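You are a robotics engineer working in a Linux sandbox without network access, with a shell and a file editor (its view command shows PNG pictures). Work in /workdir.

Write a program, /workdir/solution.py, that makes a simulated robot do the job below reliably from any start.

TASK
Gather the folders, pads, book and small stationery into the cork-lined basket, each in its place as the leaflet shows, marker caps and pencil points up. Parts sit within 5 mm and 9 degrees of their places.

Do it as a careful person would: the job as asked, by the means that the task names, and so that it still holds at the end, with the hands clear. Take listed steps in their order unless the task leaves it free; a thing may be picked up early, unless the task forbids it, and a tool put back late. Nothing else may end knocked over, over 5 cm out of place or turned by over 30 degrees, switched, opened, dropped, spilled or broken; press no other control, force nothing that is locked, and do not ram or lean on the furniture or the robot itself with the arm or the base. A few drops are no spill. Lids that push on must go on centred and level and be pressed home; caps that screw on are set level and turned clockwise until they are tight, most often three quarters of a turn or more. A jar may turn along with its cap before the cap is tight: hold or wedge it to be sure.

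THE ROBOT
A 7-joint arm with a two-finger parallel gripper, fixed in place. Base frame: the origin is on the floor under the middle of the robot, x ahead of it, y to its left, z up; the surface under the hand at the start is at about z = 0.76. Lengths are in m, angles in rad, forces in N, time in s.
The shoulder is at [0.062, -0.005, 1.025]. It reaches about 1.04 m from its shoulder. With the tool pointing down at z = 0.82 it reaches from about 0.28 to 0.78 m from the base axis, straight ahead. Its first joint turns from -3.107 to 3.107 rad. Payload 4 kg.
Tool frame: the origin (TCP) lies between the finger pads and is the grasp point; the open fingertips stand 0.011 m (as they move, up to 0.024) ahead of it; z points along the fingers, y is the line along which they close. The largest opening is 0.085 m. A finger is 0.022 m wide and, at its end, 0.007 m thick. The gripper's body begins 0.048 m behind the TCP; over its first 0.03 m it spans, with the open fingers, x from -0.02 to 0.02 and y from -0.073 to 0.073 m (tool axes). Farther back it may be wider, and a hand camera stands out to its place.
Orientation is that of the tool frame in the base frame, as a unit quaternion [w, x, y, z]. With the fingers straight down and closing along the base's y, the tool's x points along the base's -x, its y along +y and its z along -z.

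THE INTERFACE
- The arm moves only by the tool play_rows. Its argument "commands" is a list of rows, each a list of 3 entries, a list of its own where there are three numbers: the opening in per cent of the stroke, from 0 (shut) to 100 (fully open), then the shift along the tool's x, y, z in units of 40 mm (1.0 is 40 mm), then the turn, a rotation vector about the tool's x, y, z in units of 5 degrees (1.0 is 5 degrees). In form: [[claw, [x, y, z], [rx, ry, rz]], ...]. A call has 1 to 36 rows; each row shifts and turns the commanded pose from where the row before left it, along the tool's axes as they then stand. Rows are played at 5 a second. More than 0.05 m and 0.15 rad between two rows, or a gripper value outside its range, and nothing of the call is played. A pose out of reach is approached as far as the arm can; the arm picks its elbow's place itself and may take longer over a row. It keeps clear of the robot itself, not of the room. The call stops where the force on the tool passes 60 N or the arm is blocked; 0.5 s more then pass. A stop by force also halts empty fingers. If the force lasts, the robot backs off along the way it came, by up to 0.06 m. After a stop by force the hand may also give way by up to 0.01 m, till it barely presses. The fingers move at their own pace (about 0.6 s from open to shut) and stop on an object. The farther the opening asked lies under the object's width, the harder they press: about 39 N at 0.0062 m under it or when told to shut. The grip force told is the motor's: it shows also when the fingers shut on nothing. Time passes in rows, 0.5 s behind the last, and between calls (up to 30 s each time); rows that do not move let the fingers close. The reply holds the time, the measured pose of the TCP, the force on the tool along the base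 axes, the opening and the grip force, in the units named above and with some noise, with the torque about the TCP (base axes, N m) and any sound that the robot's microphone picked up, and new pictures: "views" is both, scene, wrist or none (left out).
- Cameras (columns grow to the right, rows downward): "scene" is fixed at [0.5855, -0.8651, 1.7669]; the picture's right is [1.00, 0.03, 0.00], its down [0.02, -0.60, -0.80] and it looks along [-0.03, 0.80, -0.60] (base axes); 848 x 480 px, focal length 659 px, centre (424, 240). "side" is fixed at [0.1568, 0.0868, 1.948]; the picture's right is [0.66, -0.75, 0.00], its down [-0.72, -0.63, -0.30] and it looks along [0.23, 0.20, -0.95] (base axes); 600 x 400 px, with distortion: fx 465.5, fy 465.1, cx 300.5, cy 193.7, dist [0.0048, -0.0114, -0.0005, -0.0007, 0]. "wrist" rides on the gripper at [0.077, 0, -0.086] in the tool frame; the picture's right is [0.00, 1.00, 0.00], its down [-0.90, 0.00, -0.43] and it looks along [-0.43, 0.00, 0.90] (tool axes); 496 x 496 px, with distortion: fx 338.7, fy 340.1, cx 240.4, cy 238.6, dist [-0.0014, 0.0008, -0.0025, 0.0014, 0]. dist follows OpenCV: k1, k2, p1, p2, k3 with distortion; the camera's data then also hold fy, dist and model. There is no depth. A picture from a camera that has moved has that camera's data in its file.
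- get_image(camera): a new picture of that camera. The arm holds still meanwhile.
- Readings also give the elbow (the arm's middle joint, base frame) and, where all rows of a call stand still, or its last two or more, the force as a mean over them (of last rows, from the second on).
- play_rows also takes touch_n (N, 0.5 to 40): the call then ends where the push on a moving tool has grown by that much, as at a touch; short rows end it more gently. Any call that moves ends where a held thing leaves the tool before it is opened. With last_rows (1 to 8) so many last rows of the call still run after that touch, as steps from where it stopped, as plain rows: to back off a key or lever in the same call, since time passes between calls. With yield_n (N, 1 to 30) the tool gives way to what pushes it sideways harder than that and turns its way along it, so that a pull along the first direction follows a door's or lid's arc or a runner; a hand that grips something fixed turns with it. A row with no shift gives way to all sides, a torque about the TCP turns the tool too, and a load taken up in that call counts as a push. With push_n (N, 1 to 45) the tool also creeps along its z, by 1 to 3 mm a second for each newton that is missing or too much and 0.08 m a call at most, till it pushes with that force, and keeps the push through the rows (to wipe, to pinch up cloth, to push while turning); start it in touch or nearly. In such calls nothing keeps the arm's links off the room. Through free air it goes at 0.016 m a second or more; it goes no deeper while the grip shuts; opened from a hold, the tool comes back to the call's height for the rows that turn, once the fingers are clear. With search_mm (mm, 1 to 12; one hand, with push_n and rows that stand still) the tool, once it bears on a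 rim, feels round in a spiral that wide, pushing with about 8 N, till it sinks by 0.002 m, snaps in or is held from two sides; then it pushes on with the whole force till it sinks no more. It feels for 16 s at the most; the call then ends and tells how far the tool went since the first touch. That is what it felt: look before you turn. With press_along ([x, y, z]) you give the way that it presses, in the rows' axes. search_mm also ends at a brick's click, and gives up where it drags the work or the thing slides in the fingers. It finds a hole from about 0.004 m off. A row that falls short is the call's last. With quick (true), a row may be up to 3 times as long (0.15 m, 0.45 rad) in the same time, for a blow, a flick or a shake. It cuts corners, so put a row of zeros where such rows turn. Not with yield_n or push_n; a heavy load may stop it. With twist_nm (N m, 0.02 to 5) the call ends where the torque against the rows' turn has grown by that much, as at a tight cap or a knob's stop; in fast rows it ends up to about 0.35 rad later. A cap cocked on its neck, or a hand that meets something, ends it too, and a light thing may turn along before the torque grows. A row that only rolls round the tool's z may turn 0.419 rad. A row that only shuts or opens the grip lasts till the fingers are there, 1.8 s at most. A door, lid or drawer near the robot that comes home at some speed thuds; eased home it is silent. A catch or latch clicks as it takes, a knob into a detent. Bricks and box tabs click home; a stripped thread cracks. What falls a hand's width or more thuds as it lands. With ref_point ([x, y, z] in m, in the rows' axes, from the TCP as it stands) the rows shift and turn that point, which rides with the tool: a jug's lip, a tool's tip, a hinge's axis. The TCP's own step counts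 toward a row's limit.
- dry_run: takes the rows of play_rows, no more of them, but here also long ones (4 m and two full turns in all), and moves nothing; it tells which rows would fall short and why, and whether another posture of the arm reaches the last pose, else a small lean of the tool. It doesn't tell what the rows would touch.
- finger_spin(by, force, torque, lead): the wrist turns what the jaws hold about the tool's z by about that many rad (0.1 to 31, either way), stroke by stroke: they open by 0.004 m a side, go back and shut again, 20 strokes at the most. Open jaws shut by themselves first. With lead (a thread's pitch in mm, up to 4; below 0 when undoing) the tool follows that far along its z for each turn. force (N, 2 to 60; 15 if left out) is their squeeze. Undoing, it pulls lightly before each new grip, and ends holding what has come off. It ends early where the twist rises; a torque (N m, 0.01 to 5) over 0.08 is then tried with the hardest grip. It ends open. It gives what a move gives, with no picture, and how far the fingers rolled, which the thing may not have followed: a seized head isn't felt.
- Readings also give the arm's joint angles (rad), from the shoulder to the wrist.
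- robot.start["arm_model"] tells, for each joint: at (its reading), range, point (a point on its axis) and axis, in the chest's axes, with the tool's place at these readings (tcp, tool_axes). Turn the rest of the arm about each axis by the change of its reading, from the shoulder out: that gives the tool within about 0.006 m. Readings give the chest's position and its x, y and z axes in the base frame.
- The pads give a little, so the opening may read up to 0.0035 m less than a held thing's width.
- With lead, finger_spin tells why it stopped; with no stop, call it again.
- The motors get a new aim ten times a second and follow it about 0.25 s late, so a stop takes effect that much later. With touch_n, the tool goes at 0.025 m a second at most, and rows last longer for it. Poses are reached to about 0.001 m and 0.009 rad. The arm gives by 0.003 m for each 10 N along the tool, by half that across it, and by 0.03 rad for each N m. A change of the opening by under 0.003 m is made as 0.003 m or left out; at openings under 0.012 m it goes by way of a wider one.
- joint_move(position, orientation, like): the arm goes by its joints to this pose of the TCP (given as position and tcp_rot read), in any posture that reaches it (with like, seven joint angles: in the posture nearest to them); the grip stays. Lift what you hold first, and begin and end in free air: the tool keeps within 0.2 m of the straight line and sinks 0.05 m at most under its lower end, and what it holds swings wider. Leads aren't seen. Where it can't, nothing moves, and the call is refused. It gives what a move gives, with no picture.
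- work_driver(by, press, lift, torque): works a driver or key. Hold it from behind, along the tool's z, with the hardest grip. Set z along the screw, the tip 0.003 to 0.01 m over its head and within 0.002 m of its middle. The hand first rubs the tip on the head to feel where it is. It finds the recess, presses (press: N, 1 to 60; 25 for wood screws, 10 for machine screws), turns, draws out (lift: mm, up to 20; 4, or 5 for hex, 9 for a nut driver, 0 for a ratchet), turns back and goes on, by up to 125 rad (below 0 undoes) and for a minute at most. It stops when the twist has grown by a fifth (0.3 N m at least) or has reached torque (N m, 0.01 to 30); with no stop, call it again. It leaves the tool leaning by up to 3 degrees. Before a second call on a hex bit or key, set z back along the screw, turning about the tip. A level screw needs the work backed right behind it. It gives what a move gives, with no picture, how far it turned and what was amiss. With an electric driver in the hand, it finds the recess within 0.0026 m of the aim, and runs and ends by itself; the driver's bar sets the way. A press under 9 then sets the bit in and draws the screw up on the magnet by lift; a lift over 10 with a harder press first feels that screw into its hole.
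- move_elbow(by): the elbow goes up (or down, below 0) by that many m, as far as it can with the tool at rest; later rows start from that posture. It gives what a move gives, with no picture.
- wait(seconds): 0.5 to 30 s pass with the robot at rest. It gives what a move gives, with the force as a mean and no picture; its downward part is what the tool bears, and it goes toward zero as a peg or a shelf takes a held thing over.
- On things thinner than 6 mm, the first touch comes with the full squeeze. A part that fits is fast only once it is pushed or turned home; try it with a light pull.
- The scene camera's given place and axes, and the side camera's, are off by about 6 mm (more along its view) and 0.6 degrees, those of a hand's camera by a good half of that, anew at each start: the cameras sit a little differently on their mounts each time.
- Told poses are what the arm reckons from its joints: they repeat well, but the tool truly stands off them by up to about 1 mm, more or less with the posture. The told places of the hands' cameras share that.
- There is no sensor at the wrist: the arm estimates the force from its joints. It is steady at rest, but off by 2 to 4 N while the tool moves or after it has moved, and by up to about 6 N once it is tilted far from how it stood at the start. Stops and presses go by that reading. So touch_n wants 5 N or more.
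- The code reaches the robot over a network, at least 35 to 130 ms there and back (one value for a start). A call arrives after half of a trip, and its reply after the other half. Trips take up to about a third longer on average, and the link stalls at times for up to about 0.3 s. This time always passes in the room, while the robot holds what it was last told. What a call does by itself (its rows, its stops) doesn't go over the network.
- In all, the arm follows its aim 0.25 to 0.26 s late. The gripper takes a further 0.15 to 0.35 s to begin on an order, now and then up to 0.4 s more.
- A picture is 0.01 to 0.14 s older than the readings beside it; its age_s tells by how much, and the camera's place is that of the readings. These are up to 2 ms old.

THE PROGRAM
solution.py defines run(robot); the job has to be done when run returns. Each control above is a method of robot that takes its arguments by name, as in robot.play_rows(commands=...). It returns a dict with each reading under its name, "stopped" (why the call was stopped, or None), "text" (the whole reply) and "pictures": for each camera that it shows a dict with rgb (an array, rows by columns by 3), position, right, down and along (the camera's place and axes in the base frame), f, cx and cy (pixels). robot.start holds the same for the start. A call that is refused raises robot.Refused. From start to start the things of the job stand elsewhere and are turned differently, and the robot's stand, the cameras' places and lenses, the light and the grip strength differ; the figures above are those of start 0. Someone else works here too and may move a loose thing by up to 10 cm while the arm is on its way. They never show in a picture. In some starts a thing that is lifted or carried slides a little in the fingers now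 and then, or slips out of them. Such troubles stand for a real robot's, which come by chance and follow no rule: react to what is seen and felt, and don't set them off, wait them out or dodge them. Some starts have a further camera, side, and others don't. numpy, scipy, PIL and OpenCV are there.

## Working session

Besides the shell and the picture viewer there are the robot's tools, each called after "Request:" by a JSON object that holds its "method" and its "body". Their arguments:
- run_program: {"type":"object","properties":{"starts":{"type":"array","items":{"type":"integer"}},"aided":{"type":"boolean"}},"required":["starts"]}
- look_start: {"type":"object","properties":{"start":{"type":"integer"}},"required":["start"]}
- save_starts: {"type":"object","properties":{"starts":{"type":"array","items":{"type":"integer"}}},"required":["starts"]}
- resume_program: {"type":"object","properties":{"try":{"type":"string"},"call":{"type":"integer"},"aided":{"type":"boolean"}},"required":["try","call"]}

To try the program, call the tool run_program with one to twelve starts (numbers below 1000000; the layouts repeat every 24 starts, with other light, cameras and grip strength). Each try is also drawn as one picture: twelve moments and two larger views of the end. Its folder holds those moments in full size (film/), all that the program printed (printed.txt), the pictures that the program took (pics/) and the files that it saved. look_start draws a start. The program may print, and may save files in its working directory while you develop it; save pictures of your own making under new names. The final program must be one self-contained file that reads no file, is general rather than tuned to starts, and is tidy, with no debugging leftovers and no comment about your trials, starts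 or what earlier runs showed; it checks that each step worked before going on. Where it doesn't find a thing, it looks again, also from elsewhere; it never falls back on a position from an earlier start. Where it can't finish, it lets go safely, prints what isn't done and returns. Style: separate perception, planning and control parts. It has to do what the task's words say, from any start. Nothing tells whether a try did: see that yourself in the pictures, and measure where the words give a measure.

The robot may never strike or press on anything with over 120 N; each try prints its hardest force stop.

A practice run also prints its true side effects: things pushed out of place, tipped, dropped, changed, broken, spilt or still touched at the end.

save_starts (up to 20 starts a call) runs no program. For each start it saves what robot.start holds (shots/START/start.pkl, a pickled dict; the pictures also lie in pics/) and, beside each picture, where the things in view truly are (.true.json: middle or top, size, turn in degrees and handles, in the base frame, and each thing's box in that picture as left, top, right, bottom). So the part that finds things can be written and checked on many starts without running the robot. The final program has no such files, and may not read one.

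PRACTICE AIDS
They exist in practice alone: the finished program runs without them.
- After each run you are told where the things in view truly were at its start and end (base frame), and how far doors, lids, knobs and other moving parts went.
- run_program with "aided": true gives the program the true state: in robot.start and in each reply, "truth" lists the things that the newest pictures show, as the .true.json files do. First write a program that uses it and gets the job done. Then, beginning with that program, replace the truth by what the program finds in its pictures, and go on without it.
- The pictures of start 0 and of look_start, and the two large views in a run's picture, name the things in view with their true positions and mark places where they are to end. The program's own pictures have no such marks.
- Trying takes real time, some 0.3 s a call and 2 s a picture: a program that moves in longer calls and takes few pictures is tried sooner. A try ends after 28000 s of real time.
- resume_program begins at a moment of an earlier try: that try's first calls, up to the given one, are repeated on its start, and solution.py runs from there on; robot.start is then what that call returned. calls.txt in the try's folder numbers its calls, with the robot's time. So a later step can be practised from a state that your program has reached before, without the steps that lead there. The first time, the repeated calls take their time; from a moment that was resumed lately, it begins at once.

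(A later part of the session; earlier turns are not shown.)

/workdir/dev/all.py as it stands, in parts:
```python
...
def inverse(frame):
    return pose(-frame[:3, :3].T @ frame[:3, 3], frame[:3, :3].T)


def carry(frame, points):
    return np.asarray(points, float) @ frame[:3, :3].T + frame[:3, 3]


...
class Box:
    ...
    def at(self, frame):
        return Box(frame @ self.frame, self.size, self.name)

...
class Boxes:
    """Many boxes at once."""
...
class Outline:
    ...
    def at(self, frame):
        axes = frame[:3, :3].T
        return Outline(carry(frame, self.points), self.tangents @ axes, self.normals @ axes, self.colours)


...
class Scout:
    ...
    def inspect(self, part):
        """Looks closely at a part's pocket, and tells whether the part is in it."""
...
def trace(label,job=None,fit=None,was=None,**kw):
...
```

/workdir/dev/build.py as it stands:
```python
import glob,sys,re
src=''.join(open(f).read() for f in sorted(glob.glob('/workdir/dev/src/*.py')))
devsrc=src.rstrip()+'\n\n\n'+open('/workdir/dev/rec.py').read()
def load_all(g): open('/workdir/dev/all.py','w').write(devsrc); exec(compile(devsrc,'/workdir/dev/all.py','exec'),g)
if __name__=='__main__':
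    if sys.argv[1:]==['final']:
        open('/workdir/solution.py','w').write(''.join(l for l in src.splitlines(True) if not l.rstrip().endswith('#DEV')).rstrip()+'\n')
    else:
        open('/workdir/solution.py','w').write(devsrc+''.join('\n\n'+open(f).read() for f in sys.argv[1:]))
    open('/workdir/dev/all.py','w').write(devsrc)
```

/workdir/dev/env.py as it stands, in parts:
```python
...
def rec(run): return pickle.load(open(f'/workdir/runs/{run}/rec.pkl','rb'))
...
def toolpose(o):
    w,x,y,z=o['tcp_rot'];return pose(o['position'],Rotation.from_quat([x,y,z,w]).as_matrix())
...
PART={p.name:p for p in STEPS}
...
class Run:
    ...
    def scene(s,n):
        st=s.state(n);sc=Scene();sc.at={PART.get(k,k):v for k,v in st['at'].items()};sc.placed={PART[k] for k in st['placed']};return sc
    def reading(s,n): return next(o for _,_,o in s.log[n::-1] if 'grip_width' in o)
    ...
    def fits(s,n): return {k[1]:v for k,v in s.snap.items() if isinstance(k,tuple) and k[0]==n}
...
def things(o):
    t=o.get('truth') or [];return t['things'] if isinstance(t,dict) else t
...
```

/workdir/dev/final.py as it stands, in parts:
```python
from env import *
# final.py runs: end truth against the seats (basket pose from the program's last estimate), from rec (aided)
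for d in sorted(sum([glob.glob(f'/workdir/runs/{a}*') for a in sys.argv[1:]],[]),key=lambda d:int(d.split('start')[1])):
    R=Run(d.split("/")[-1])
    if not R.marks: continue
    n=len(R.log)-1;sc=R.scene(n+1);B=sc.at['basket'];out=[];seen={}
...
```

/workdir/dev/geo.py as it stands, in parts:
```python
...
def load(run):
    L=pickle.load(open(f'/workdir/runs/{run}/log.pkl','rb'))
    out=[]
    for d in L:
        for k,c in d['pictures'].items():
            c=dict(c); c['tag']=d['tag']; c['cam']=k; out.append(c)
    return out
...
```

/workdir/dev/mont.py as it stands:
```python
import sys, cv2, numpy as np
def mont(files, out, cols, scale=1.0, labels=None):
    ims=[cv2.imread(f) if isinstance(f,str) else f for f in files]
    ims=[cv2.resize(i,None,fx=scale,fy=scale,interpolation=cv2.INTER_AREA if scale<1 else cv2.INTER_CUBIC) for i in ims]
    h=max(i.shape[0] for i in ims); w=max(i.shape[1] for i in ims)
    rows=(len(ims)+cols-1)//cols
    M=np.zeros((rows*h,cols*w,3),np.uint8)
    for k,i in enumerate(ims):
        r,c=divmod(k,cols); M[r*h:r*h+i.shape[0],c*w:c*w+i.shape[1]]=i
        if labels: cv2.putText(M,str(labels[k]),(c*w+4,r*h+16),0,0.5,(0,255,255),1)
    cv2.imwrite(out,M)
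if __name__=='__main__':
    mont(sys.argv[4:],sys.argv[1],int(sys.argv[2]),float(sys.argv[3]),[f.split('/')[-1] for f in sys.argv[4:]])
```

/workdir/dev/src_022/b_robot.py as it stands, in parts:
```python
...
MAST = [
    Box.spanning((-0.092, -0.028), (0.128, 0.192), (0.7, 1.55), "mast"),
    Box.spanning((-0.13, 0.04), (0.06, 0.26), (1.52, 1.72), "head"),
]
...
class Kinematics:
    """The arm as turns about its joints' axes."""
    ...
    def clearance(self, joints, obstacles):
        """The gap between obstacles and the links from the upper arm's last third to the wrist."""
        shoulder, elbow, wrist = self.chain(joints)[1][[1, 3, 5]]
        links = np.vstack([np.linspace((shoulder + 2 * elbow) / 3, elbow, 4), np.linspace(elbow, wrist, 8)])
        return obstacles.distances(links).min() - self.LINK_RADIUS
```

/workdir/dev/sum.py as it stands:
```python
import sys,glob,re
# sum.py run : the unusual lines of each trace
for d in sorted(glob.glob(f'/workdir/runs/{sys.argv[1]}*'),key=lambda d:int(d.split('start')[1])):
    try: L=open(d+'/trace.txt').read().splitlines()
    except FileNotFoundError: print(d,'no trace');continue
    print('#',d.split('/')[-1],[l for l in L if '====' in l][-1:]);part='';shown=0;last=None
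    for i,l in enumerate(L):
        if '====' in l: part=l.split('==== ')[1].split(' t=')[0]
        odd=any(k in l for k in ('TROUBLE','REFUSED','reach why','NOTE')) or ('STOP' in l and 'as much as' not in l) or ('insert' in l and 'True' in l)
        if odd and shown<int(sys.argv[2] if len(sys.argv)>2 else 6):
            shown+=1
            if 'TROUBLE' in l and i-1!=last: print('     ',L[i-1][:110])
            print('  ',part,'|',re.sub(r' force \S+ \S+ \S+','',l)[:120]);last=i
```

```bash
cd /workdir && cat runs/027_start42/trace.txt | head; cat runs/027_start42/calls.txt | cut -c1-900; cd dev && python3 - <<'E'
from env import *
L=pickle.load(open('/workdir/runs/027_start42/rec.pkl','rb'))
for c,k,o in L:
    print(c,str(k)[:600]); print({a:b for a,b in o.items() if a not in('pictures','truth','arm_model')})
E
```

```text
   1 STOP call play_rows why stopped in row 1: the arm was blocked (arm near the robot's body); the force 0.4 0.1 0.5
1 0.8 s play_rows
start {}
{'stopped': None, 'text': 'time: 0.0\nposition: [0.1239, 0.3553, 1.134]\ntcp_rot: [0.0, -0.001, 1.0, 0.0]\nwrist_force: [0.0, 0.0, 0.0]\nmoment: [0.0, 0.0, 0.0]\ngrip_width: 0.0853\ngrip_force: 0.1\njoint angles: [1.381, 0.11, -0.009, 1.459, 0.0, 1.573, 1.754]\nelbow: [0.0741, 0.0449, 1.4431]\nchest position: [-0.0001, -0.0001, 1.0249]\nchest axes: [[1.0, 0.0002, 0.0], [-0.0002, 1.0, 0.0], [0.0, 0.0, 1.0]]', 'time': 0.0, 'position': [0.1239, 0.3553, 1.134], 'tcp_rot': [0.0, -0.001, 1.0, 0.0], 'wrist_force': [0.0, 0.0, 0.0], 'moment': [0.0, 0.0, 0.0], 'grip_width': 0.0853, 'grip_force': 0.1, 'joint angles': [1.381, 0.11, -0.009, 1.459, 0.0, 1.573, 1.754], 'elbow': [0.0741, 0.0449, 1.4431], 'chest position': [-0.0001, -0.0001, 1.0249], 'chest axes': [[1.0, 0.0002, 0.0], [-0.0002, 1.0, 0.0], [0.0, 0.0,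 1.0]]}
play_rows {'commands': [[100.0, [0.0, 0.0, -0.10000000000000009], [0.0, 0.0, 0.0]], [100.0, [0.0, 0.0, -0.20000000000000018], [0.0, 0.0, 0.0]], [100.0, [0.0, 0.0, -0.10000000000000009], [0.0, 0.0, 0.0]], [100.0, [0.0, 0.0, 0.0], [0.0, 0.0, 0.0]]]}
{'stopped': "stopped in row 1: the arm was blocked (arm near the robot's body); the commanded pose is now the measured one", 'text': "time: 0.8\nposition: [0.1239, 0.3552, 1.1341]\ntcp_rot: [0.0, -0.001, 1.0, 0.0]\nwrist_force: [0.4, 0.1, 0.5]\nmoment: [0.03, 0.02, 0.03]\ngrip_width: 0.0853\ngrip_force: 0.1\njoint angles: [1.379, 0.11, -0.01, 1.457, 0.0, 1.573, 1.752]\nelbow: [0.0738, 0.0439, 1.4431]\njoints allow a turn about the tool's z of: [0.175, -1.222]\nchest position: [-0.0001, -0.0001, 1.0249]\nchest axes: [[1.0, 0.0, 0.0], [0.0, 1.0, 0.0], [0.0, 0.0, 1.0]]\nstops so far: 1\nstopped in row 1: the arm was blocked (arm near the robot's body); the commanded pose is now the measured one", 'time': 0.8, 'position': [0.1239, 0.3552, 1.1341], 'tcp_rot': [0.0, -0.001, 1.0, 0.0], 'wrist_force': [0.4, 0.1, 0.5], 'moment': [0.03, 0.02, 0.03], 'grip_width': 0.0853, 'grip_force': 0.1, 'joint angles': [1.379, 0.11, -0.01, 1.457, 0.0, 1.573, 1.752], 'elbow': [0.0738, 0.0439, 1.4431], "joints allow a turn about the tool's z of": [0.175, -1.222], 'chest position': [-0.0001, -0.0001, 1.0249], 'chest axes': [[1.0, 0.0, 0.0], [0.0, 1.0, 0.0], [0.0, 0.0, 1.0]], 'stops so far': 1, 'stopped in row 1': "the arm was blocked (arm near the robot's body); the commanded pose is now the measured one"}
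```

```bash
cd /workdir && python3 dev/sum.py 027 8; cd dev; python3 - <<'E'
import re
s=open('final.py').read()
if 'exists' not in s:
    s=s.replace("    R=Run(d.split(\"/\")[-1])\n","    if not __import__('os').path.exists(d+'/snap.pkl'): continue\n    R=Run(d.split(\"/\")[-1])\n")
    open('final.py','w').write(s)
E
python3 final.py 027
```

```text
# 027_start36 [' 629 ==== end t=1495 wall 2043 cpu 66']
   blue steno pad |  101 NOTE nudge part blue steno pad met True at -0.4
   blue steno pad |  118 NOTE nudge part blue steno pad met False at -0.6
   blue steno pad |  134 NOTE nudge part blue steno pad met True at -0.9
   blue steno pad |  151 NOTE nudge part blue steno pad met False at -0.5
   blue steno pad |  167 NOTE nudge part blue steno pad met True at -0.6
   battery pack |  270 insert aside 0.0 0.0 0.0 sunk 23.8 of 28.2 stopped True
   review |  608 NOTE nudge part left pencil met False at -4.0
# 027_start37 [' 522 ==== end t=1250 wall 1808 cpu 62']
       346 near sup 0.03 n 89 d -4.7 3.4 0.0 r -0.0 0.0 -5.7
   yellow stapler |  347 TROUBLE why it is not where it was
   yellow stapler |  378 insert aside -0.0 0.0 0.0 sunk 1.7 of 6.6 stopped True
   yellow stapler |  381 insert aside -1.4 1.4 0.0 sunk -2.3 of 6.6 stopped True
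   yellow stapler |  384 insert aside 1.4 -1.4 -0.0 sunk 1.8 of 6.6 stopped True
# 027_start38 [' 599 ==== end t=1516 wall 2053 cpu 68']
   payroll folder |   79 NOTE nudge part payroll folder met False at -0.7
   payroll folder |   92 NOTE nudge part payroll folder met False at -0.7
   payroll folder |  105 NOTE nudge part payroll folder met False at -0.8
   payroll folder |  119 NOTE nudge part payroll folder met True at -0.6
   payroll folder |  133 NOTE nudge part payroll folder met False at -0.9
   payroll folder |  147 NOTE nudge part payroll folder met True at -0.4
       254 near sup 0.32 n 106 d -0.9 -1.6 0.1 r 3.7 -0.0 1.7
   battery pack |  255 TROUBLE why it is not where it was
# 027_start39 [' 537 ==== end t=1321 wall 1938 cpu 61']
   payroll folder |   82 NOTE nudge part payroll folder met True at -0.1
   payroll folder |   98 NOTE nudge part payroll folder met True at 0.1
# 027_start40 [' 548 ==== end t=1295 wall 1780 cpu 65']
   yellow steno pad |  126 NOTE nudge part yellow steno pad met True at 0.0
   yellow steno pad |  143 NOTE nudge part yellow steno pad met True at 0.1
       212 near sup 0.29 n 77 d -0.2 2.5 -0.1 r 0.7 -0.0 -0.1
   battery pack |  213 TROUBLE why it is not where it was
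# 027_start41 [' 498 ==== end t=1215 wall 1676 cpu 66']
    |   18 REFUSED why it found no way there; nothing moved
   red marker |  281 REFUSED why it found no way there; nothing moved
# 027_start42 []
    |    1 STOP call play_rows why stopped in row 1: the arm was blocked (arm near the robot's body); the
# 027_start43 [' 611 ==== end t=1518 wall 2092 cpu 83']
   yellow steno pad |  127 NOTE nudge part yellow steno pad met False at -0.4
   yellow steno pad |  143 NOTE nudge part yellow steno pad met True at 0.0
   yellow steno pad |  160 NOTE nudge part yellow steno pad met True at -0.3
   yellow steno pad |  177 NOTE nudge part yellow steno pad met True at -0.1
   yellow steno pad |  194 NOTE nudge part yellow steno pad met True at 0.0
   yellow steno pad |  211 NOTE nudge part yellow steno pad met True at 0.1
   battery pack |  286 REFUSED why it found no way there; nothing moved
# 027_start44 [' 525 ==== end t=1246 wall 1686 cpu 71']
    |   18 REFUSED why it found no way there; nothing moved
    |   20 REFUSED why it found no way there; nothing moved
       364 near sup 0.09 n 117 d -2.2 -2.4 -0.0 r 0.0 -0.0 1.8
   red stapler |  365 TROUBLE why it is not where it was
   review |  509 NOTE nudge part left pencil met True at -0.5
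# 027_start45 [' 495 ==== end t=1146 wall 1547 cpu 59']
    |   17 REFUSED why it found no way there; nothing moved
# 027_start46 [' 565 ==== end t=1385 wall 2043 cpu 60']
   blue steno pad |  107 NOTE nudge part blue steno pad met True at -0.1
   red notebook |  203 NOTE nudge part red notebook met True at -0.0
   pink cube |  511 STOP call joint_move why the held thing left the tool; the commanded pose is now the measured o
   pink cube |  511 TROUBLE why it slipped from the fingers
# 027_start47 [' 558 ==== end t=1397 wall 2063 cpu 65']
   payroll folder |   82 NOTE nudge part payroll folder met True at 0.0
   blue steno pad |  127 NOTE nudge part payroll folder met True at 0.1
   battery pack |  215 REFUSED why it found no way there; nothing moved
   battery pack |  217 REFUSED why it found no way there; nothing moved
027_start36 20 left pencil (0 4 1) t3
027_start37 20 yellow steno pad (4 1 0) t0; book (3 1 -0) t0
027_start38 20 right pencil (-2 4 1) t3
027_start39 20 black notebook (4 -1 -1) t0
027_start40 20 
027_start41 20 blue steno pad (4 -0 -0) t0; red notebook (4 1 -1) t0; book (4 -1 -0) t0
027_start43 20 black notebook (-3 0 -0) t0; yellow stapler (-3 -0 -0) t0
027_start44 20 
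027_start45 20 black notebook (4 0 -0) t0; red notebook (4 1 -0) t0
027_start46 20 book (3 0 -1) t0
027_start47 20 left pencil (-3 1 0) t4
```

View /workdir/runs/027_start42/film.png

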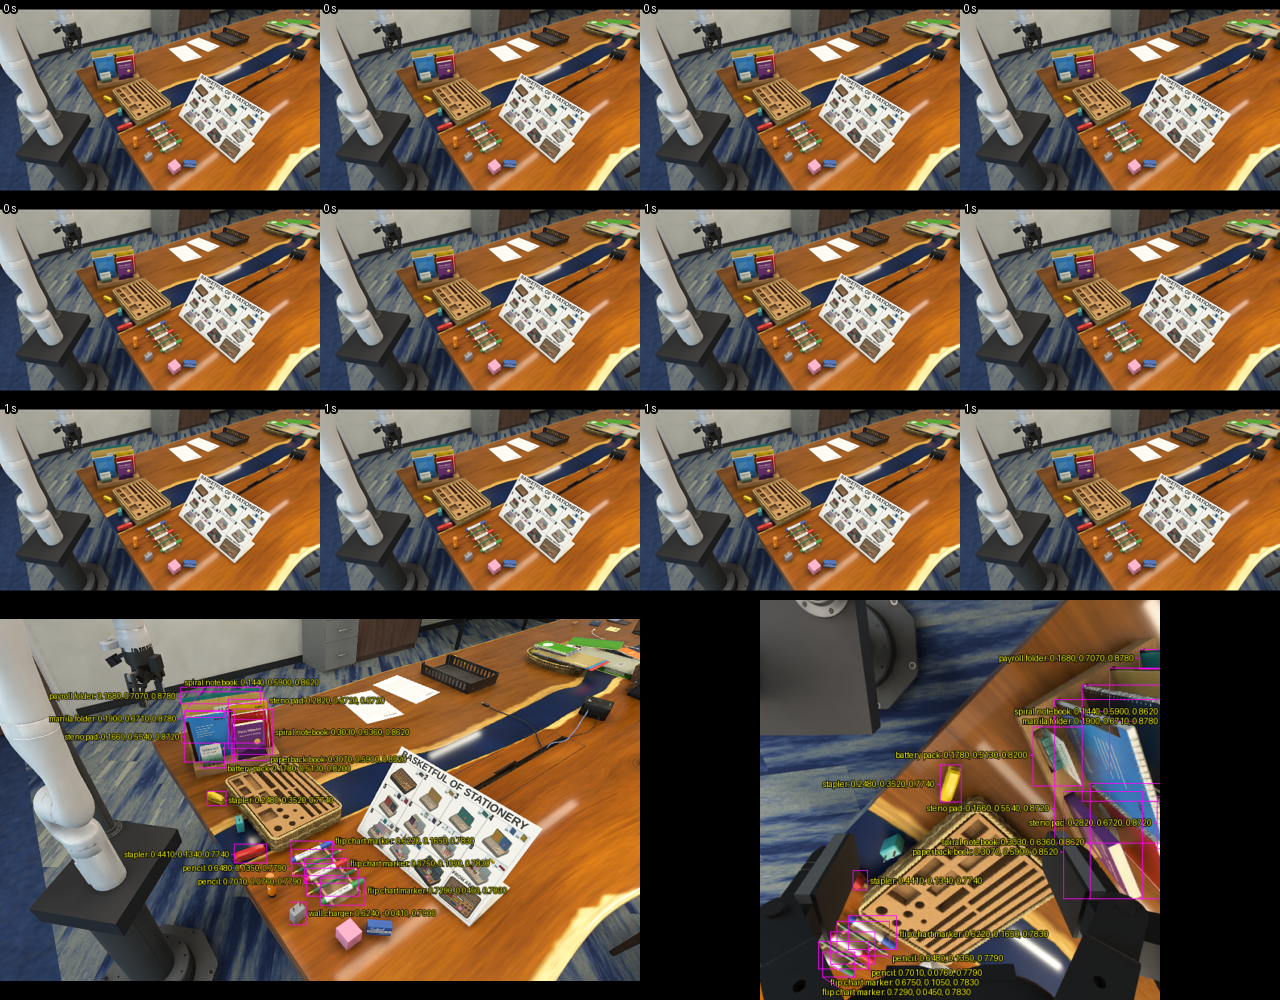

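```bash
cd /workdir && cat dev/src/b_robot.py | sed -n 1,153p; cd dev; python3 - <<'E'
from env import *
import os
rows={}
for d in glob.glob('/workdir/runs/*/rec.pkl'):
    s=int(d.split('start')[1].split('/')[0])
    if s in rows or os.path.getsize(d)>9e8: continue
    if not any(x in d for x in('027','024','022')): continue
    L=pickle.load(open(d,'rb'));o=L[0][2];rows[s]=o
for s in sorted(rows,key=lambda s:s%24):
    o=rows[s];k=Kinematics(o) if 'arm_model' in o else None
    print(s,s%24,o['position'],o['joint angles'],'clear %.3f'%k.clearance(np.array(o['joint angles']),Boxes(MAST)) if k else '')
E
```

```text
# ======================================================================================
# The robot's shape and kinematics
# ======================================================================================

FULL_OPENING = 0.0853
CAMERA_MOUNT = pose((0.077, 0, -0.086), rot(Y * -25.46 * DEG) @ rot(Z * 90 * DEG))
TOOL_DOWN = np.diag([1.0, -1.0, -1.0])  # fingers down, the camera towards +x
MAST = [
    Box.spanning((-0.092, -0.028), (0.128, 0.192), (0.7, 1.55), "mast"),
    Box.spanning((-0.13, 0.04), (0.06, 0.26), (1.52, 1.72), "head"),
]


def fingertip(opening):
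    """How far the fingertips stand ahead of the TCP; they swing on links."""
    return np.sqrt(0.0575**2 - (opening / 2 - 0.0057) ** 2) - 0.033


def hand_boxes(opening):
    """The gripper, its cameras and the wrist, in the tool frame."""
    tip, half = fingertip(opening), opening / 2
    swing = np.arcsin(0.037 / 0.0575) - np.arcsin((half - 0.0057) / 0.0575) - 0.12
    boxes = []
    for side in (-1, 1):
        knuckle = np.array([0, side * (half + 0.0255), tip - 0.051])
        crank = np.array([0, side * (0.0306 + 0.0317 * np.cos(swing)), -0.0835 + 0.0317 * np.sin(swing)])
        root = np.array([0, side * (half + 0.0075), tip - 0.0445])
        boxes += [
            Box.spanning((-0.011, 0.011), (side * half, side * (half + 0.0075)), (tip - 0.038, tip), "pad"),
            Box.bar((0, side * (half + 0.005), tip - 0.024), root + Y * side * 0.002, 0.022, 0.01, "finger"),
            Box.bar((0, side * (half + 0.009), tip - 0.031), knuckle, 0.027, 0.011, "finger"),
            Box.bar(knuckle, crank, 0.027, 0.013, "finger"),
            Box.bar((0, side * 0.0306, -0.0835), crank, 0.02, 0.014, "finger"),
            Box.bar((0, side * 0.0132, -0.0775), root, 0.039, 0.012, "finger"),
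        ]
    return boxes + [
        Box.spanning((-0.031, 0.031), (-0.0425, 0.0425), (-0.11, -0.0635), "palm"),
        Box.spanning((-0.058, -0.03), (-0.021, 0.021), (-0.125, -0.075), "plug"),
        Box.spanning((0.062, 0.105), (-0.016, 0.016), (-0.122, -0.079), "camera"),
        Box.spanning((0.03, 0.07), (-0.008, 0.008), (-0.135, -0.098), "camera"),
        Box.spanning((0.03, 0.084), (-0.05, 0.05), (-0.175, -0.136), "camera"),
        Box.spanning((-0.04, 0.04), (-0.04, 0.04), (-0.22, -0.1), "wrist"),
        Box.spanning((-0.05, 0.05), (-0.05, 0.05), (-0.355, -0.22), "wrist"),
    ]


class Kinematics:
    """The arm as turns about its joints' axes."""

    LIMIT_MARGIN = 0.06
    LINK_RADIUS = 0.055
    MAST_MARGIN = 0.03
    STRAIGHTEST_ELBOW = 0.2
    UPTURNED_WRIST = 1.9  # the robot finds no way by its joints to postures with the fifth one farther round
    HAND_LENGTH = 0.31

    def __init__(self, start):
        model = start["arm_model"]
        chest = pose(start["chest position"], np.array(start["chest axes"]).T)
        self.zero = np.array(model["at"])
        self.axes = unit(model["axis"]) @ chest[:3, :3].T
        self.points = carry(chest, model["point"])
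        self.tool = chest @ pose(model["tcp"], Rotation.from_matrix(np.array(model["tool_axes"]).T).as_matrix())
        self.low, self.high = (np.array(model["range"]) + [self.LIMIT_MARGIN, -self.LIMIT_MARGIN]).T
        self.low[3] = self.STRAIGHTEST_ELBOW
        self.shoulder = self.points[1]
        self.mast = Boxes(MAST)

    def chain(self, joints):
        """The tool's pose, and a point on each joint's axis with that axis."""
        rotation, shift = np.eye(3), np.zeros(3)
        points, axes = np.empty((7, 3)), np.empty((7, 3))
        for k, change in enumerate(joints - self.zero):
            points[k], axes[k] = rotation @ self.points[k] + shift, rotation @ self.axes[k]
            rotation = rotation @ rot(self.axes[k] * change)
            shift = points[k] - rotation @ self.points[k]
        return pose(shift, rotation) @ self.tool, points, axes

    def forward(self, joints):
        return self.chain(joints)[0]

    def _wrist(self, tool):
        return tool[:3, 3] - self.HAND_LENGTH * tool[:3, 2] - self.shoulder

    def stretch(self, tool):
        """How far the wrist is from the shoulder."""
        return np.linalg.norm(self._wrist(tool))

    def posture(self, target):
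        """Joint angles for a pose with the elbow up, or else swung a little aside; None if out of reach."""
        if not 0.2 < self.stretch(target) < 0.74:
            return None
        found = []
        for swivel in (0, 0.45, -0.45, 0.9, -0.9):
            joints = self._converge(target, self._first_guess(target, swivel), held=[2])
            if joints is not None:
                joints[6] = wrap(joints[6])
                found.append((self.strain(joints), tuple(joints)))
                if min(found)[0] < 0.5:
                    break
        return np.array(min(found)[1]) if found and np.isfinite(min(found)[0]) else None

    def strain(self, joints):
        """A cost that grows towards the joints' limits, the robot's mast, a low elbow and a straight wrist."""
        room = np.minimum(joints - self.low, self.high - joints) / 0.25
        room = np.r_[room, (self.clearance(joints, self.mast) - self.MAST_MARGIN) / 0.02]
        if room.min() < 0:
            return np.inf
        return np.sum(np.maximum(0, 1 - room)) * 3 + abs(joints[2]) + max(0, 1 - abs(joints[5]) / 0.2)

    def solve(self, target, seed):
        """Joint angles for a pose, with the least change from the seed, as rows give them; None if out of reach."""
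        joints = self._converge(target, np.array(seed, float))
        return joints if joints is not None and np.isfinite(self.strain(joints)) else None

    def _converge(self, target, joints, held=()):
        for _ in range(40):
            tool, points, axes = self.chain(joints)
            spin = cv2.Rodrigues(target[:3, :3] @ tool[:3, :3].T)[0].ravel()
            error = np.r_[target[:3, 3] - tool[:3, 3], 0.3 * spin]
            if np.abs(error).max() < 2e-4:
                return joints
            jacobian = np.vstack([np.cross(axes, tool[:3, 3] - points).T, 0.3 * axes.T])
            jacobian[:, list(held)] = 0
            step = jacobian.T @ np.linalg.solve(jacobian @ jacobian.T + 1e-4 * np.eye(6), error)
            joints = joints + step * min(1, 0.5 / np.abs(step).max())
        return None

    def _first_guess(self, target, swivel):
        """Puts the wrist in its place, then turns its three joints, the first of them as little as can be."""
        wrist = self._wrist(target)
        joints = np.array([np.arctan2(wrist[1], wrist[0]), 0.4, swivel, 1.5, 0, 0, 0])
        for _ in range(8):
            _, points, axes = self.chain(joints)
            jacobian = np.cross(axes, points[5] - points).T[:, [0, 1, 3]]
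            step = np.linalg.lstsq(jacobian, self.shoulder + wrist - points[5], rcond=1e-3)[0]
            joints[[0, 1, 3]] += np.clip(step, -0.5, 0.5)
        tool, _, axes = self.chain(joints)
        frame = np.array([np.cross(axes[5], axes[4]), axes[5], axes[4]]).T
        change = frame.T @ target[:3, :3] @ tool[:3, :3].T @ frame
        first, bend, last = Rotation.from_matrix(change).as_euler("ZYZ")
        if abs(first) > np.pi / 2:
            first, bend, last = wrap(first + np.pi), -bend, wrap(last + np.pi)
        joints[4:] = first, bend, last * np.sign(axes[6] @ axes[4])
        return joints

    def clearance(self, joints, obstacles):
        """The gap between obstacles and the links from the upper arm's last third to the wrist."""
        shoulder, elbow, wrist = self.chain(joints)[1][[1, 3, 5]]
        links = np.vstack([np.linspace((shoulder + 2 * elbow) / 3, elbow, 4), np.linspace(elbow, wrist, 8)])
        return obstacles.distances(links).min() - self.LINK_RADIUS


120 0 [0.4564, 0.0949, 1.0732] [-0.593, 0.597, -1.443, 1.475, 0.592, 1.578, 2.325] clear 0.251
121 1 [0.4432, 0.0554, 1.1287] [-0.721, 0.475, -1.419, 1.374, 0.475, 1.677, 2.517] clear 0.217
122 2 [0.1637, 0.3388, 1.142] [1.244, 0.096, -0.028, 1.45, 0.002, 1.595, 1.869] clear 0.034
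123 3 [0.4167, 0.1941, 1.1189] [0.209, 0.243, -0.384, 1.363, 0.091, 1.55, 2.555] clear 0.098
124 4 [0.3644, 0.0935, 1.1453] [-0.902, 0.393, -1.714, 1.504, 0.391, 1.686, 2.365] clear 0.175
77 5 [0.4651, -0.0073, 1.0637] [-0.86, 0.63, -1.489, 1.506, 0.627, 1.573, 2.536] clear 0.263
126 6 [0.4589, 0.0271, 1.0384] [-0.745, 0.497, -1.248, 1.588, 0.476, 1.403, 2.594] clear 0.227
127 7 [0.4281, 0.1679, 1.0879] [-0.164, 0.316, -0.82, 1.45, 0.229, 1.473, 2.487] clear 0.138
104 8 [0.0625, 0.4556, 1.0557] [1.581, 0.353, 0.026, 1.391, -0.007, 1.396, 1.588] clear 0.037
105 9 [0.4512, 0.3023, 1.0607] [0.579, 0.454, -0.127, 1.227, 0.056, 1.464, 2.442] clear 0.149
130 10 [0.4204, -0.163, 1.0795] [0.07, 0.222, 0.639, 1.536, -0.133, 1.429, -2.567] clear 0.102
131 11 [0.4756, -0.2632, 1.0877] [-0.229, 0.463, 0.588, 1.18, -0.25, 1.567, -2.375] clear 0.207
36 12 [0.449, 0.0979, 1.1278] [-0.478, 0.377, -1.098, 1.335, 0.333, 1.627, 2.574] clear 0.171
37 13 [0.4046, 0.2038, 1.1061] [0.126, 0.25, -0.539, 1.415, 0.127, 1.511, 2.482] clear 0.103
38 14 [0.3734, 0.044, 1.139] [2.005, -0.49, 1.225, 1.581, 0.464, 1.721, 2.396] clear 0.210
39 15 [0.3583, 0.1149, 1.1475] [2.035, -0.237, 1.382, 1.55, 0.234, 1.635, 2.499] clear 0.119
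40 16 [0.3703, 0.0654, 1.1325] [-1.0, 0.408, -1.728, 1.548, 0.403, 1.653, 2.435] clear 0.183
41 17 [0.0252, 0.3756, 1.0684] [1.632, 0.164, -0.033, 1.606, 0.005, 1.372, 1.477] clear 0.019
42 18 [0.1239, 0.3553, 1.134] [1.381, 0.11, -0.009, 1.459, 0.0, 1.573, 1.754] clear 0.030
43 19 [0.1143, 0.4455, 1.0431] [1.445, 0.344, -0.002, 1.447, 0.0, 1.351, 1.695] clear 0.053
19 19 [0.4405, 0.1794, 1.0635] [-0.026, 0.337, -0.654, 1.468, 0.206, 1.407, 2.506] clear 0.141
44 20 [0.0881, 0.4513, 1.0705] [1.534, 0.339, 0.042, 1.365, -0.016, 1.438, 1.649] clear 0.043
45 21 [0.2524, 0.3844, 1.0474] [1.091, 0.298, -0.017, 1.497, 0.005, 1.346, 2.033] clear 0.069
22 22 [0.4641, 0.282, 1.0854] [0.464, 0.454, -0.246, 1.159, 0.106, 1.541, 2.45] clear 0.159
46 22 [0.4381, -0.0346, 1.0753] [-2.318, -0.663, -1.403, 1.555, -0.658, 1.684, -2.271] clear 0.146
23 23 [0.3768, -0.01, 1.1326] [-2.014, -0.503, -1.239, 1.552, -0.482, 1.742, -2.414] clear 0.085
47 23 [0.3693, 0.0715, 1.1402] [-0.97, 0.415, -1.742, 1.524, 0.414, 1.682, 2.405] clear 0.184
```

```bash
cd /workdir && for s in 36 38 43; do echo "# $s"; grep -E "seated|inspect|nudge|TROUBLE|====" runs/027_start$s/trace.txt | grep -B3 -A1 "nudge" | cut -c1-150 | head -24; done
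```

```text
# 36
  89 seated sup 0.94 n 32 part payroll folder lean 0.0 0.8 -0.0
  89 seated sup 0.69 n 89 part blue steno pad lean -0.0 -10.0 0.0
  97 inspect sup 0.79 n 208 part blue steno pad lean -0.0 -9.3 0.0
 101 NOTE nudge part blue steno pad met True at -0.4
 114 inspect sup 0.78 n 210 part blue steno pad lean -0.0 -9.8 0.0
 118 NOTE nudge part blue steno pad met False at -0.6
 130 inspect sup 0.74 n 224 part blue steno pad lean 0.0 8.1 -0.0
 134 NOTE nudge part blue steno pad met True at -0.9
 147 inspect sup 0.76 n 209 part blue steno pad lean -0.0 -9.5 0.0
 151 NOTE nudge part blue steno pad met False at -0.5
 163 inspect sup 0.80 n 225 part blue steno pad lean 0.0 8.4 -0.0
 167 NOTE nudge part blue steno pad met True at -0.6
 180 inspect sup 0.78 n 218 part blue steno pad lean 0.0 0.9 -0.0
--
 598 seated sup 0.85 n 158 part book lean 0.0 1.5 -0.0
 598 seated sup 0.69 n 68 part left pencil lean -0.5 -11.1 0.0
 604 inspect sup 0.71 n 53 part left pencil lean 0.1 -11.1 0.0
 608 NOTE nudge part left pencil met False at -4.0
 619 inspect sup 0.76 n 69 part left pencil lean -0.2 7.1 -0.0
# 38
  68 seated sup 0.88 n 33 part manila folder lean -0.0 2.1 0.0
  68 seated sup 0.96 n 64 part payroll folder lean -0.0 7.9 0.0
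  75 inspect sup 0.93 n 144 part payroll folder lean -0.0 7.1 0.0
  79 NOTE nudge part payroll folder met False at -0.7
  88 inspect sup 0.95 n 141 part payroll folder lean -0.0 8.3 0.0
  92 NOTE nudge part payroll folder met False at -0.7
 102 inspect sup 0.93 n 144 part payroll folder lean 0.0 -8.7 -0.0
 105 NOTE nudge part payroll folder met False at -0.8
 115 inspect sup 0.94 n 142 part payroll folder lean -0.0 8.6 0.0
 119 NOTE nudge part payroll folder met True at -0.6
 129 inspect sup 0.92 n 146 part payroll folder lean 0.0 -7.8 -0.0
 133 NOTE nudge part payroll folder met False at -0.9
 143 inspect sup 0.96 n 143 part payroll folder lean -0.0 9.3 0.0
 147 NOTE nudge part payroll folder met True at -0.4
 158 inspect sup 0.89 n 146 part payroll folder lean 0.0 -0.4 -0.0
# 43
 115 seated sup 0.64 n 30 part blue steno pad lean 0.0 -0.5 0.0
 115 seated sup 0.77 n 104 part yellow steno pad lean -0.0 7.5 -0.0
 123 inspect sup 0.84 n 221 part yellow steno pad lean -0.0 7.3 -0.0
 127 NOTE nudge part yellow steno pad met False at -0.4
 139 inspect sup 0.86 n 205 part yellow steno pad lean 0.0 -10.4 0.0
 143 NOTE nudge part yellow steno pad met True at 0.0
 156 inspect sup 0.84 n 221 part yellow steno pad lean -0.0 7.3 -0.0
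 160 NOTE nudge part yellow steno pad met True at -0.3
 173 inspect sup 0.85 n 205 part yellow steno pad lean 0.0 -10.6 0.0
 177 NOTE nudge part yellow steno pad met True at -0.1
 190 inspect sup 0.83 n 221 part yellow steno pad lean -0.0 7.3 -0.0
 194 NOTE nudge part yellow steno pad met True at 0.0
 207 inspect sup 0.84 n 205 part yellow steno pad lean 0.0 -10.9 0.0
 211 NOTE nudge part yellow steno pad met True at 0.1
 224 inspect sup 0.84 n 215 part yellow steno pad lean -0.0 0.7 -0.0
```

```bash
cd /workdir/dev && cat > t69.py <<'E'
from env import *
import re,os
# flats' nudges: true offset of the middle across the slot, step by step
for d in sorted(sum([glob.glob(f'/workdir/runs/{a}*') for a in sys.argv[1:]],[]),key=lambda d:int(d.split('start')[1])):
    if not os.path.exists(d+'/snap.pkl'): continue
    R=Run(d.split('/')[-1]);n=len(R.log)-1
    if not R.marks: continue
    B=R.scene(n+1).at['basket'];tr=open(R.d+'/trace.txt').read().split('\n');ins=None;rows=[]
    for l in tr:
        m=re.match(r'\s*(\d+) inspect.*part (.*) lean (\S+) (\S+)',l)
        if m:
            ins=int(m[1]);lean=float(m[4])
            if rows and rows[-1][0]==m[2]: print(rows.pop()[1],'-> %5.1f'%lean)
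        m=re.match(r'\s*(\d+) NOTE nudge part (.*) met (\w+) at (\S+)',l)
        if not m or 'pencil' in m[2]: continue
        i=int(m[1]);p=PART[m[2]];S=B@p.seat;g=carry(S,p.middle);f=inverse(S)@R.fits(ins)['inspect'][0]
        def tru(j):
            ts=[t for t in things(R.log[j][2]) if np.linalg.norm(np.array(t['centre'])-g)<.014]
            return '(%4.1f t%d)'%((B[:3,:3].T@(ts[0]['centre']-g)*1000)[1],ts[0]['tilt']) if ts else '(   ?   )'
        k=i+(2 if m[3]=='True' else 1);T0,T1=[inverse(S)@toolpose(R.reading(j)) for j in (k-1,k)]
        F=lambda j:'%5.1f'%(R.reading(j)['wrist_force'][2]-R.reading(i-1)['wrist_force'][2])
        rows.append((m[2],' '.join([d.split('start')[1].rjust(3),m[2][:8],'foot %4.1f top %5.1f'%(f[1,3]*1000,lean),'true',tru(ins),m[3][0],m[4].rjust(4),'F',F(i),F(k-1),F(k),'on',tru(k-1),'drag %5.1f'%((T1-T0)[1,3]*1000),tru(k),tru(k+1),tru(k+2),'tilt %.0f'%np.degrees(np.arccos(-T0[2,2]))])))
E
python3 t69.py 021 022 024 027; sed -n 100,122p src/c2_things.py
```

```text
 19 red note foot  0.7 top  -9.9 true (-3.9 t3) T  0.1 F   1.0   5.1   3.1 on (-2.4 t3) drag  11.0 ( 3.2 t0) ( 1.8 t0) ( 1.8 t0) tilt 1 ->   1.2
 22 blue ste foot -0.8 top   8.3 true ( 3.7 t2) T  0.1 F   0.6   3.5   5.3 on ( 3.7 t2) drag  -8.5 (-0.3 t0) (-0.3 t0) (-0.3 t0) tilt 0 ->   0.9
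 23 blue ste foot -1.5 top  11.9 true ( 5.2 t3) T  0.2 F   1.8   4.3   3.9 on ( 5.2 t4) drag -15.1 (-1.8 t0) (-0.4 t0) (-0.4 t0) tilt 0 ->  -1.0
 36 blue ste foot  0.3 top  -9.3 true (-4.8 t3) T -0.4 F   2.2   4.3   3.1 on (-4.1 t3) drag  11.2 ( 1.6 t0) (-4.8 t3) (-4.8 t3) tilt 0 ->  -9.8
 36 blue ste foot  0.2 top  -9.8 true (-4.8 t3) F -0.6 F   5.1   5.1   6.3 on (-4.8 t3) drag  12.4 ( 1.6 t0) ( 4.4 t2) ( 4.4 t2) tilt 0 ->   8.1
 36 blue ste foot -0.8 top   8.1 true ( 4.4 t2) T -0.9 F   1.5   3.9   2.8 on ( 4.4 t2) drag  -8.7 ( 0.1 t0) (-4.8 t3) (-4.8 t3) tilt 0 ->  -9.5
 36 blue ste foot  0.5 top  -9.5 true (-4.8 t3) F -0.5 F   5.5   5.5   5.5 on (-4.1 t3) drag  10.7 ( 0.9 t0) ( 4.4 t2) ( 4.4 t2) tilt 0 ->   8.4
 36 blue ste foot -0.7 top   8.4 true ( 4.4 t2) T -0.6 F   2.3   4.9   2.9 on ( 4.4 t2) drag  -9.2 ( 0.1 t0) ( 0.9 t0) ( 0.9 t0) tilt 0 ->   0.9
 38 payroll  foot -0.8 top   7.1 true ( 4.0 t2) F -0.7 F   5.3   5.3   4.5 on ( 4.0 t2) drag  -6.7 ( 0.4 t0) ( 4.7 t2) ( 4.7 t2) tilt 8 ->   8.3
 38 payroll  foot -1.0 top   8.3 true ( 4.7 t2) F -0.7 F   5.6   5.6   3.6 on ( 4.7 t2) drag  -9.5 (-0.3 t0) (-3.8 t2) (-3.8 t2) tilt 8 ->  -8.7
 38 payroll  foot -0.3 top  -8.7 true (-3.8 t2) F -0.8 F   3.6   3.6   2.9 on (-3.8 t2) drag   9.6 ( 1.1 t0) ( 4.7 t2) ( 4.7 t2) tilt 8 ->   8.6
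 38 payroll  foot -0.9 top   8.6 true ( 4.7 t2) T -0.6 F   2.2   4.6   3.9 on ( 4.7 t2) drag  -9.9 (-0.3 t0) (-3.8 t2) (-3.8 t2) tilt 8 ->  -7.8
 38 payroll  foot -0.5 top  -7.8 true (-3.8 t2) F -0.9 F   4.7   4.7   4.6 on (-3.8 t2) drag   8.0 ( 0.4 t0) ( 4.7 t3) ( 4.7 t3) tilt 8 ->   9.3
 38 payroll  foot -1.2 top   9.3 true ( 4.7 t3) T -0.4 F   2.4   4.9   4.3 on ( 4.7 t3) drag -12.2 (-1.0 t1) (-0.3 t0) (-0.3 t0) tilt 8 ->  -0.4
 39 payroll  foot  0.0 top  -7.2 true (-4.5 t2) T -0.1 F   1.2   3.8   2.5 on (-4.5 t2) drag   7.1 (-1.0 t0) (-5.9 t3) (-5.9 t3) tilt 0 -> -10.1
 39 payroll  foot  0.6 top -10.1 true (-5.9 t3) T  0.1 F   1.3   3.7   4.3 on (-5.9 t3) drag  11.7 (-0.3 t0) (-0.3 t0) (-0.3 t0) tilt 0 ->   1.7
 40 yellow s foot  1.6 top -11.8 true (-4.6 t3) T  0.0 F   1.5   4.8   3.9 on (-4.6 t3) drag  14.3 ( 2.4 t1) (-5.6 t4) (-5.6 t4) tilt 0 -> -13.0
 40 yellow s foot  1.7 top -13.0 true (-5.6 t4) T  0.1 F   2.4   4.4   4.5 on (-5.6 t4) drag  16.0 ( 2.4 t1) ( 1.4 t0) ( 1.4 t0) tilt 0 ->   0.7
 43 yellow s foot -0.3 top   7.3 true ( 3.6 t2) F -0.4 F   5.2   5.2   4.0 on ( 3.6 t2) drag  -7.5 (-0.6 t0) (-4.9 t3) (-4.9 t3) tilt 0 -> -10.4
 43 yellow s foot  1.2 top -10.4 true (-4.9 t3) T  0.0 F   1.7   3.9   3.5 on (-4.9 t3) drag  12.0 ( 0.8 t0) ( 3.6 t2) ( 3.6 t2) tilt 0 ->   7.3
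 43 yellow s foot -0.2 top   7.3 true ( 3.6 t2) T -0.3 F   0.7   2.9   2.7 on ( 3.6 t2) drag  -7.4 (-0.6 t0) (-4.9 t3) (-4.9 t3) tilt 0 -> -10.6
 43 yellow s foot  1.0 top -10.6 true (-4.9 t3) T -0.1 F   1.2   4.0   3.5 on (-4.9 t3) drag  12.7 ( 0.8 t0) ( 3.6 t2) ( 3.6 t2) tilt 0 ->   7.3
 43 yellow s foot -0.4 top   7.3 true ( 3.6 t2) T  0.0 F   2.7   5.2   4.8 on ( 3.6 t2) drag  -7.6 (-0.6 t0) (-5.6 t3) (-5.6 t3) tilt 0 -> -10.9
 43 yellow s foot  1.0 top -10.9 true (-5.6 t3) T  0.1 F   2.9   5.2   4.4 on (-4.9 t3) drag  12.2 ( 0.8 t0) ( 0.8 t0) ( 0.8 t0) tilt 0 ->   0.7
 46 blue ste foot  1.5 top -10.9 true (-5.7 t3) T -0.1 F   0.1   2.6   2.0 on (-5.7 t3) drag  13.2 ( 1.3 t1) ( 0.3 t0) ( 0.3 t0) tilt 0 ->   0.5
 46 red note foot  1.4 top -12.3 true (-5.6 t4) T -0.0 F   0.8   4.0   4.7 on (-5.6 t4) drag  14.6 ( 1.4 t0) ( 0.4 t0) ( 0.4 t0) tilt 0 ->   0.9
 47 payroll  foot -0.8 top  11.4 true ( 5.0 t3) T  0.0 F   1.4   4.0   4.2 on ( 5.0 t3) drag -14.4 (-2.1 t1) (-3.5 t1) (-3.5 t1) tilt 0 ->  -5.0
 47 payroll  foot -0.9 top  12.7 true ( 5.0 t3) T  0.1 F   1.2   3.8   4.5 on ( 5.0 t3) drag -16.1 (-3.5 t1) (-2.1 t0) (-2.1 t0) tilt 0 ->  -0.9
 50 manila f foot  1.2 top -10.6 true (-4.1 t3) T -0.3 F   0.8   2.5   3.3 on (-4.1 t2) drag  12.7 ( 2.3 t1) ( 0.1 t0) ( 0.1 t0) tilt 0 ->  -0.2
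 57 red note foot  0.4 top  -7.0 true (-3.6 t2) T -0.2 F   0.5   3.4   2.8 on (-3.6 t2) drag   7.4 (-0.1 t0) (-0.1 t0) (-0.1 t0) tilt 0 ->  -0.1
 77 manila f foot  0.2 top  -7.4 true (-3.6 t2) F -0.6 F   5.1   5.1   5.7 on (-2.6 t1) drag   6.9 ( 0.4 t0) ( 5.4 t3) ( 5.4 t3) tilt 0 ->  10.4
 77 manila f foot -1.0 top  10.4 true ( 5.4 t3) F -0.6 F   3.8   3.8   5.2 on ( 5.4 t3) drag -12.4 (-0.6 t0) (-0.6 t0) (-0.6 t0) tilt 0 ->  -1.8
 77 yellow s foot -0.4 top  -7.3 true (-3.1 t2) F -0.7 F   4.6   4.6   5.8 on (-3.1 t2) drag   7.8 ( 0.9 t0) ( 0.9 t0) ( 0.9 t0) tilt 0 ->  -0.1
105 red note foot  0.6 top -10.0 true (-4.1 t3) T -0.1 F   0.5   3.6   4.4 on (-4.1 t3) drag  11.0 ( 1.5 t0) ( 1.5 t0) ( 1.5 t0) tilt 0 ->   1.0
120 payroll  foot  0.2 top  -9.2 true (-4.0 t3) T -0.4 F   0.0   2.8   5.4 on (-3.3 t2) drag  11.5 ( 2.4 t1) ( 3.8 t1) ( 3.8 t1) tilt 0 ->   5.9
120 yellow s foot -1.3 top  12.6 true ( 6.7 t4) T -0.1 F   1.9   4.5   3.3 on ( 6.7 t4) drag -15.2 (-1.1 t0) (-0.3 t0) (-0.3 t0) tilt 0 ->  -1.2
122 payroll  foot  0.4 top  -8.2 true (-4.6 t3) T  0.1 F   1.7   3.6   4.4 on (-4.6 t2) drag   9.0 ( 0.4 t0) ( 3.2 t1) ( 3.2 t1) tilt 0 ->   7.5
122 payroll  foot -0.5 top   7.5 true ( 3.2 t1) F  0.1 F   2.7   2.7   5.0 on ( 3.2 t1) drag  -8.3 (-1.1 t1) ( 0.4 t0) ( 0.4 t0) tilt 0 ->   1.8
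123 black no foot  2.1 top  -9.6 true (-4.8 t3) T  0.7 F   1.6   4.3   4.0 on (-4.8 t3) drag   9.9 ( 0.2 t0) ( 0.9 t0) ( 0.9 t0) tilt 0 ->   1.3
124 payroll  foot  0.0 top   7.5 true ( 4.2 t2) T -0.6 F   1.1   4.2   3.9 on ( 4.2 t2) drag  -8.6 ( 0.2 t0) (-3.8 t2) (-3.8 t2) tilt 0 ->  -8.8
124 payroll  foot  0.5 top  -8.8 true (-3.8 t2) T -0.4 F   1.7   4.4   2.3 on (-3.8 t2) drag   9.7 ( 0.2 t0) ( 4.2 t2) ( 4.2 t2) tilt 0 ->   7.3
124 payroll  foot -0.1 top   7.3 true ( 4.2 t2) T -0.6 F   2.2   5.0   2.3 on ( 4.2 t2) drag  -7.2 ( 0.2 t0) (-4.8 t3) (-4.8 t3) tilt 0 -> -10.1
124 payroll  foot  0.9 top -10.1 true (-4.8 t3) T -0.3 F   1.0   3.4   2.6 on (-4.8 t3) drag  12.1 ( 1.2 t0) ( 3.2 t1) ( 3.2 t1) tilt 1 ->   6.5
124 payroll  foot  0.1 top   6.6 true ( 3.2 t1) T -0.3 F   0.7   3.4   3.9 on ( 3.2 t1) drag  -6.4 ( 0.2 t0) (-4.8 t3) (-4.8 t3) tilt 0 -> -10.6
124 payroll  foot  1.4 top -10.6 true (-4.8 t3) T -0.2 F   2.0   4.4   4.3 on (-4.8 t3) drag  12.5 ( 1.2 t0) (-4.8 t3) (-4.8 t3) tilt 0 -> -11.1
124 payroll  foot  1.6 top -11.1 true (-4.8 t3) T -0.1 F   0.7   3.9   4.1 on (-4.8 t3) drag  13.3 ( 2.2 t0) ( 1.2 t0) ( 1.2 t0) tilt 0 ->   1.5
126 red note foot -0.8 top   7.9 true ( 4.8 t2) F  0.3 F   4.8   4.8   5.4 on ( 4.8 t2) drag  -9.2 (-0.2 t1) ( 0.5 t0) ( 0.5 t0) tilt 0 ->   0.9
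127 blue ste foot  1.9 top -15.2 true (-7.5 t5) T  0.1 F   0.0   2.8   3.9 on (-7.5 t5) drag  18.8 ( 2.5 t1) ( 0.5 t0) ( 0.5 t0) tilt 0 ->   1.7
              Box.spanning((-0.031, 0.031), (-0.0085, 0.0075), (0, 0.055))]
    return Part("battery pack", (75, 17, 110), shape, (12.1, -6.8, 79.8, 20.7), 28.5, "pack", in_rack(-90, -130),
                bodies=bodies)


def glue_stick():
    shape = Shape(rod("black", (0, 20.6), (11.4, 20.6)), rod("orange", (11.4, 21.3), (84.5, 21.3), (85.5, 19.3)))
    return Part("glue stick", (21, 21, 85.5), shape, (135.1, -91.8, 23.8), 28.5, "small", turns=0)


def cuboid(name, colour, size, mouth, turns):
    return Part(name, size, Shape(block(colour, size[0], size[1], (0, size[2]))), mouth, 14.5, "small", turns=turns)


STEPS = [  # in the leaflet's order
    folder("manila folder", "manila", 103.2, -4),
    folder("payroll folder", "dull teal", 78.2, 38),
    pad("blue steno pad", "sky", (146, 8, 214), (80, 52.2, 151.6, 11.5), (-80, -87.5)),
    pad("yellow steno pad", "yellow", (146, 8, 214), (-80, 52.2, 151.6, 11.5), (80, -46)),
    pad("black notebook", "black", (142, 8, 195), (80, 25.2, 147.7, 11.6), (-80, -46)),
    pad("red notebook", "red", (142, 8, 195), (-80, 25.2, 147.7, 11.6), (79.3, -88.3)),
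    battery_pack(),
    pad("book", "purple", (110, 16, 175), (-97.9, -6.8, 115.7, 19.7), (59.5, -129.7), 43.5),
```

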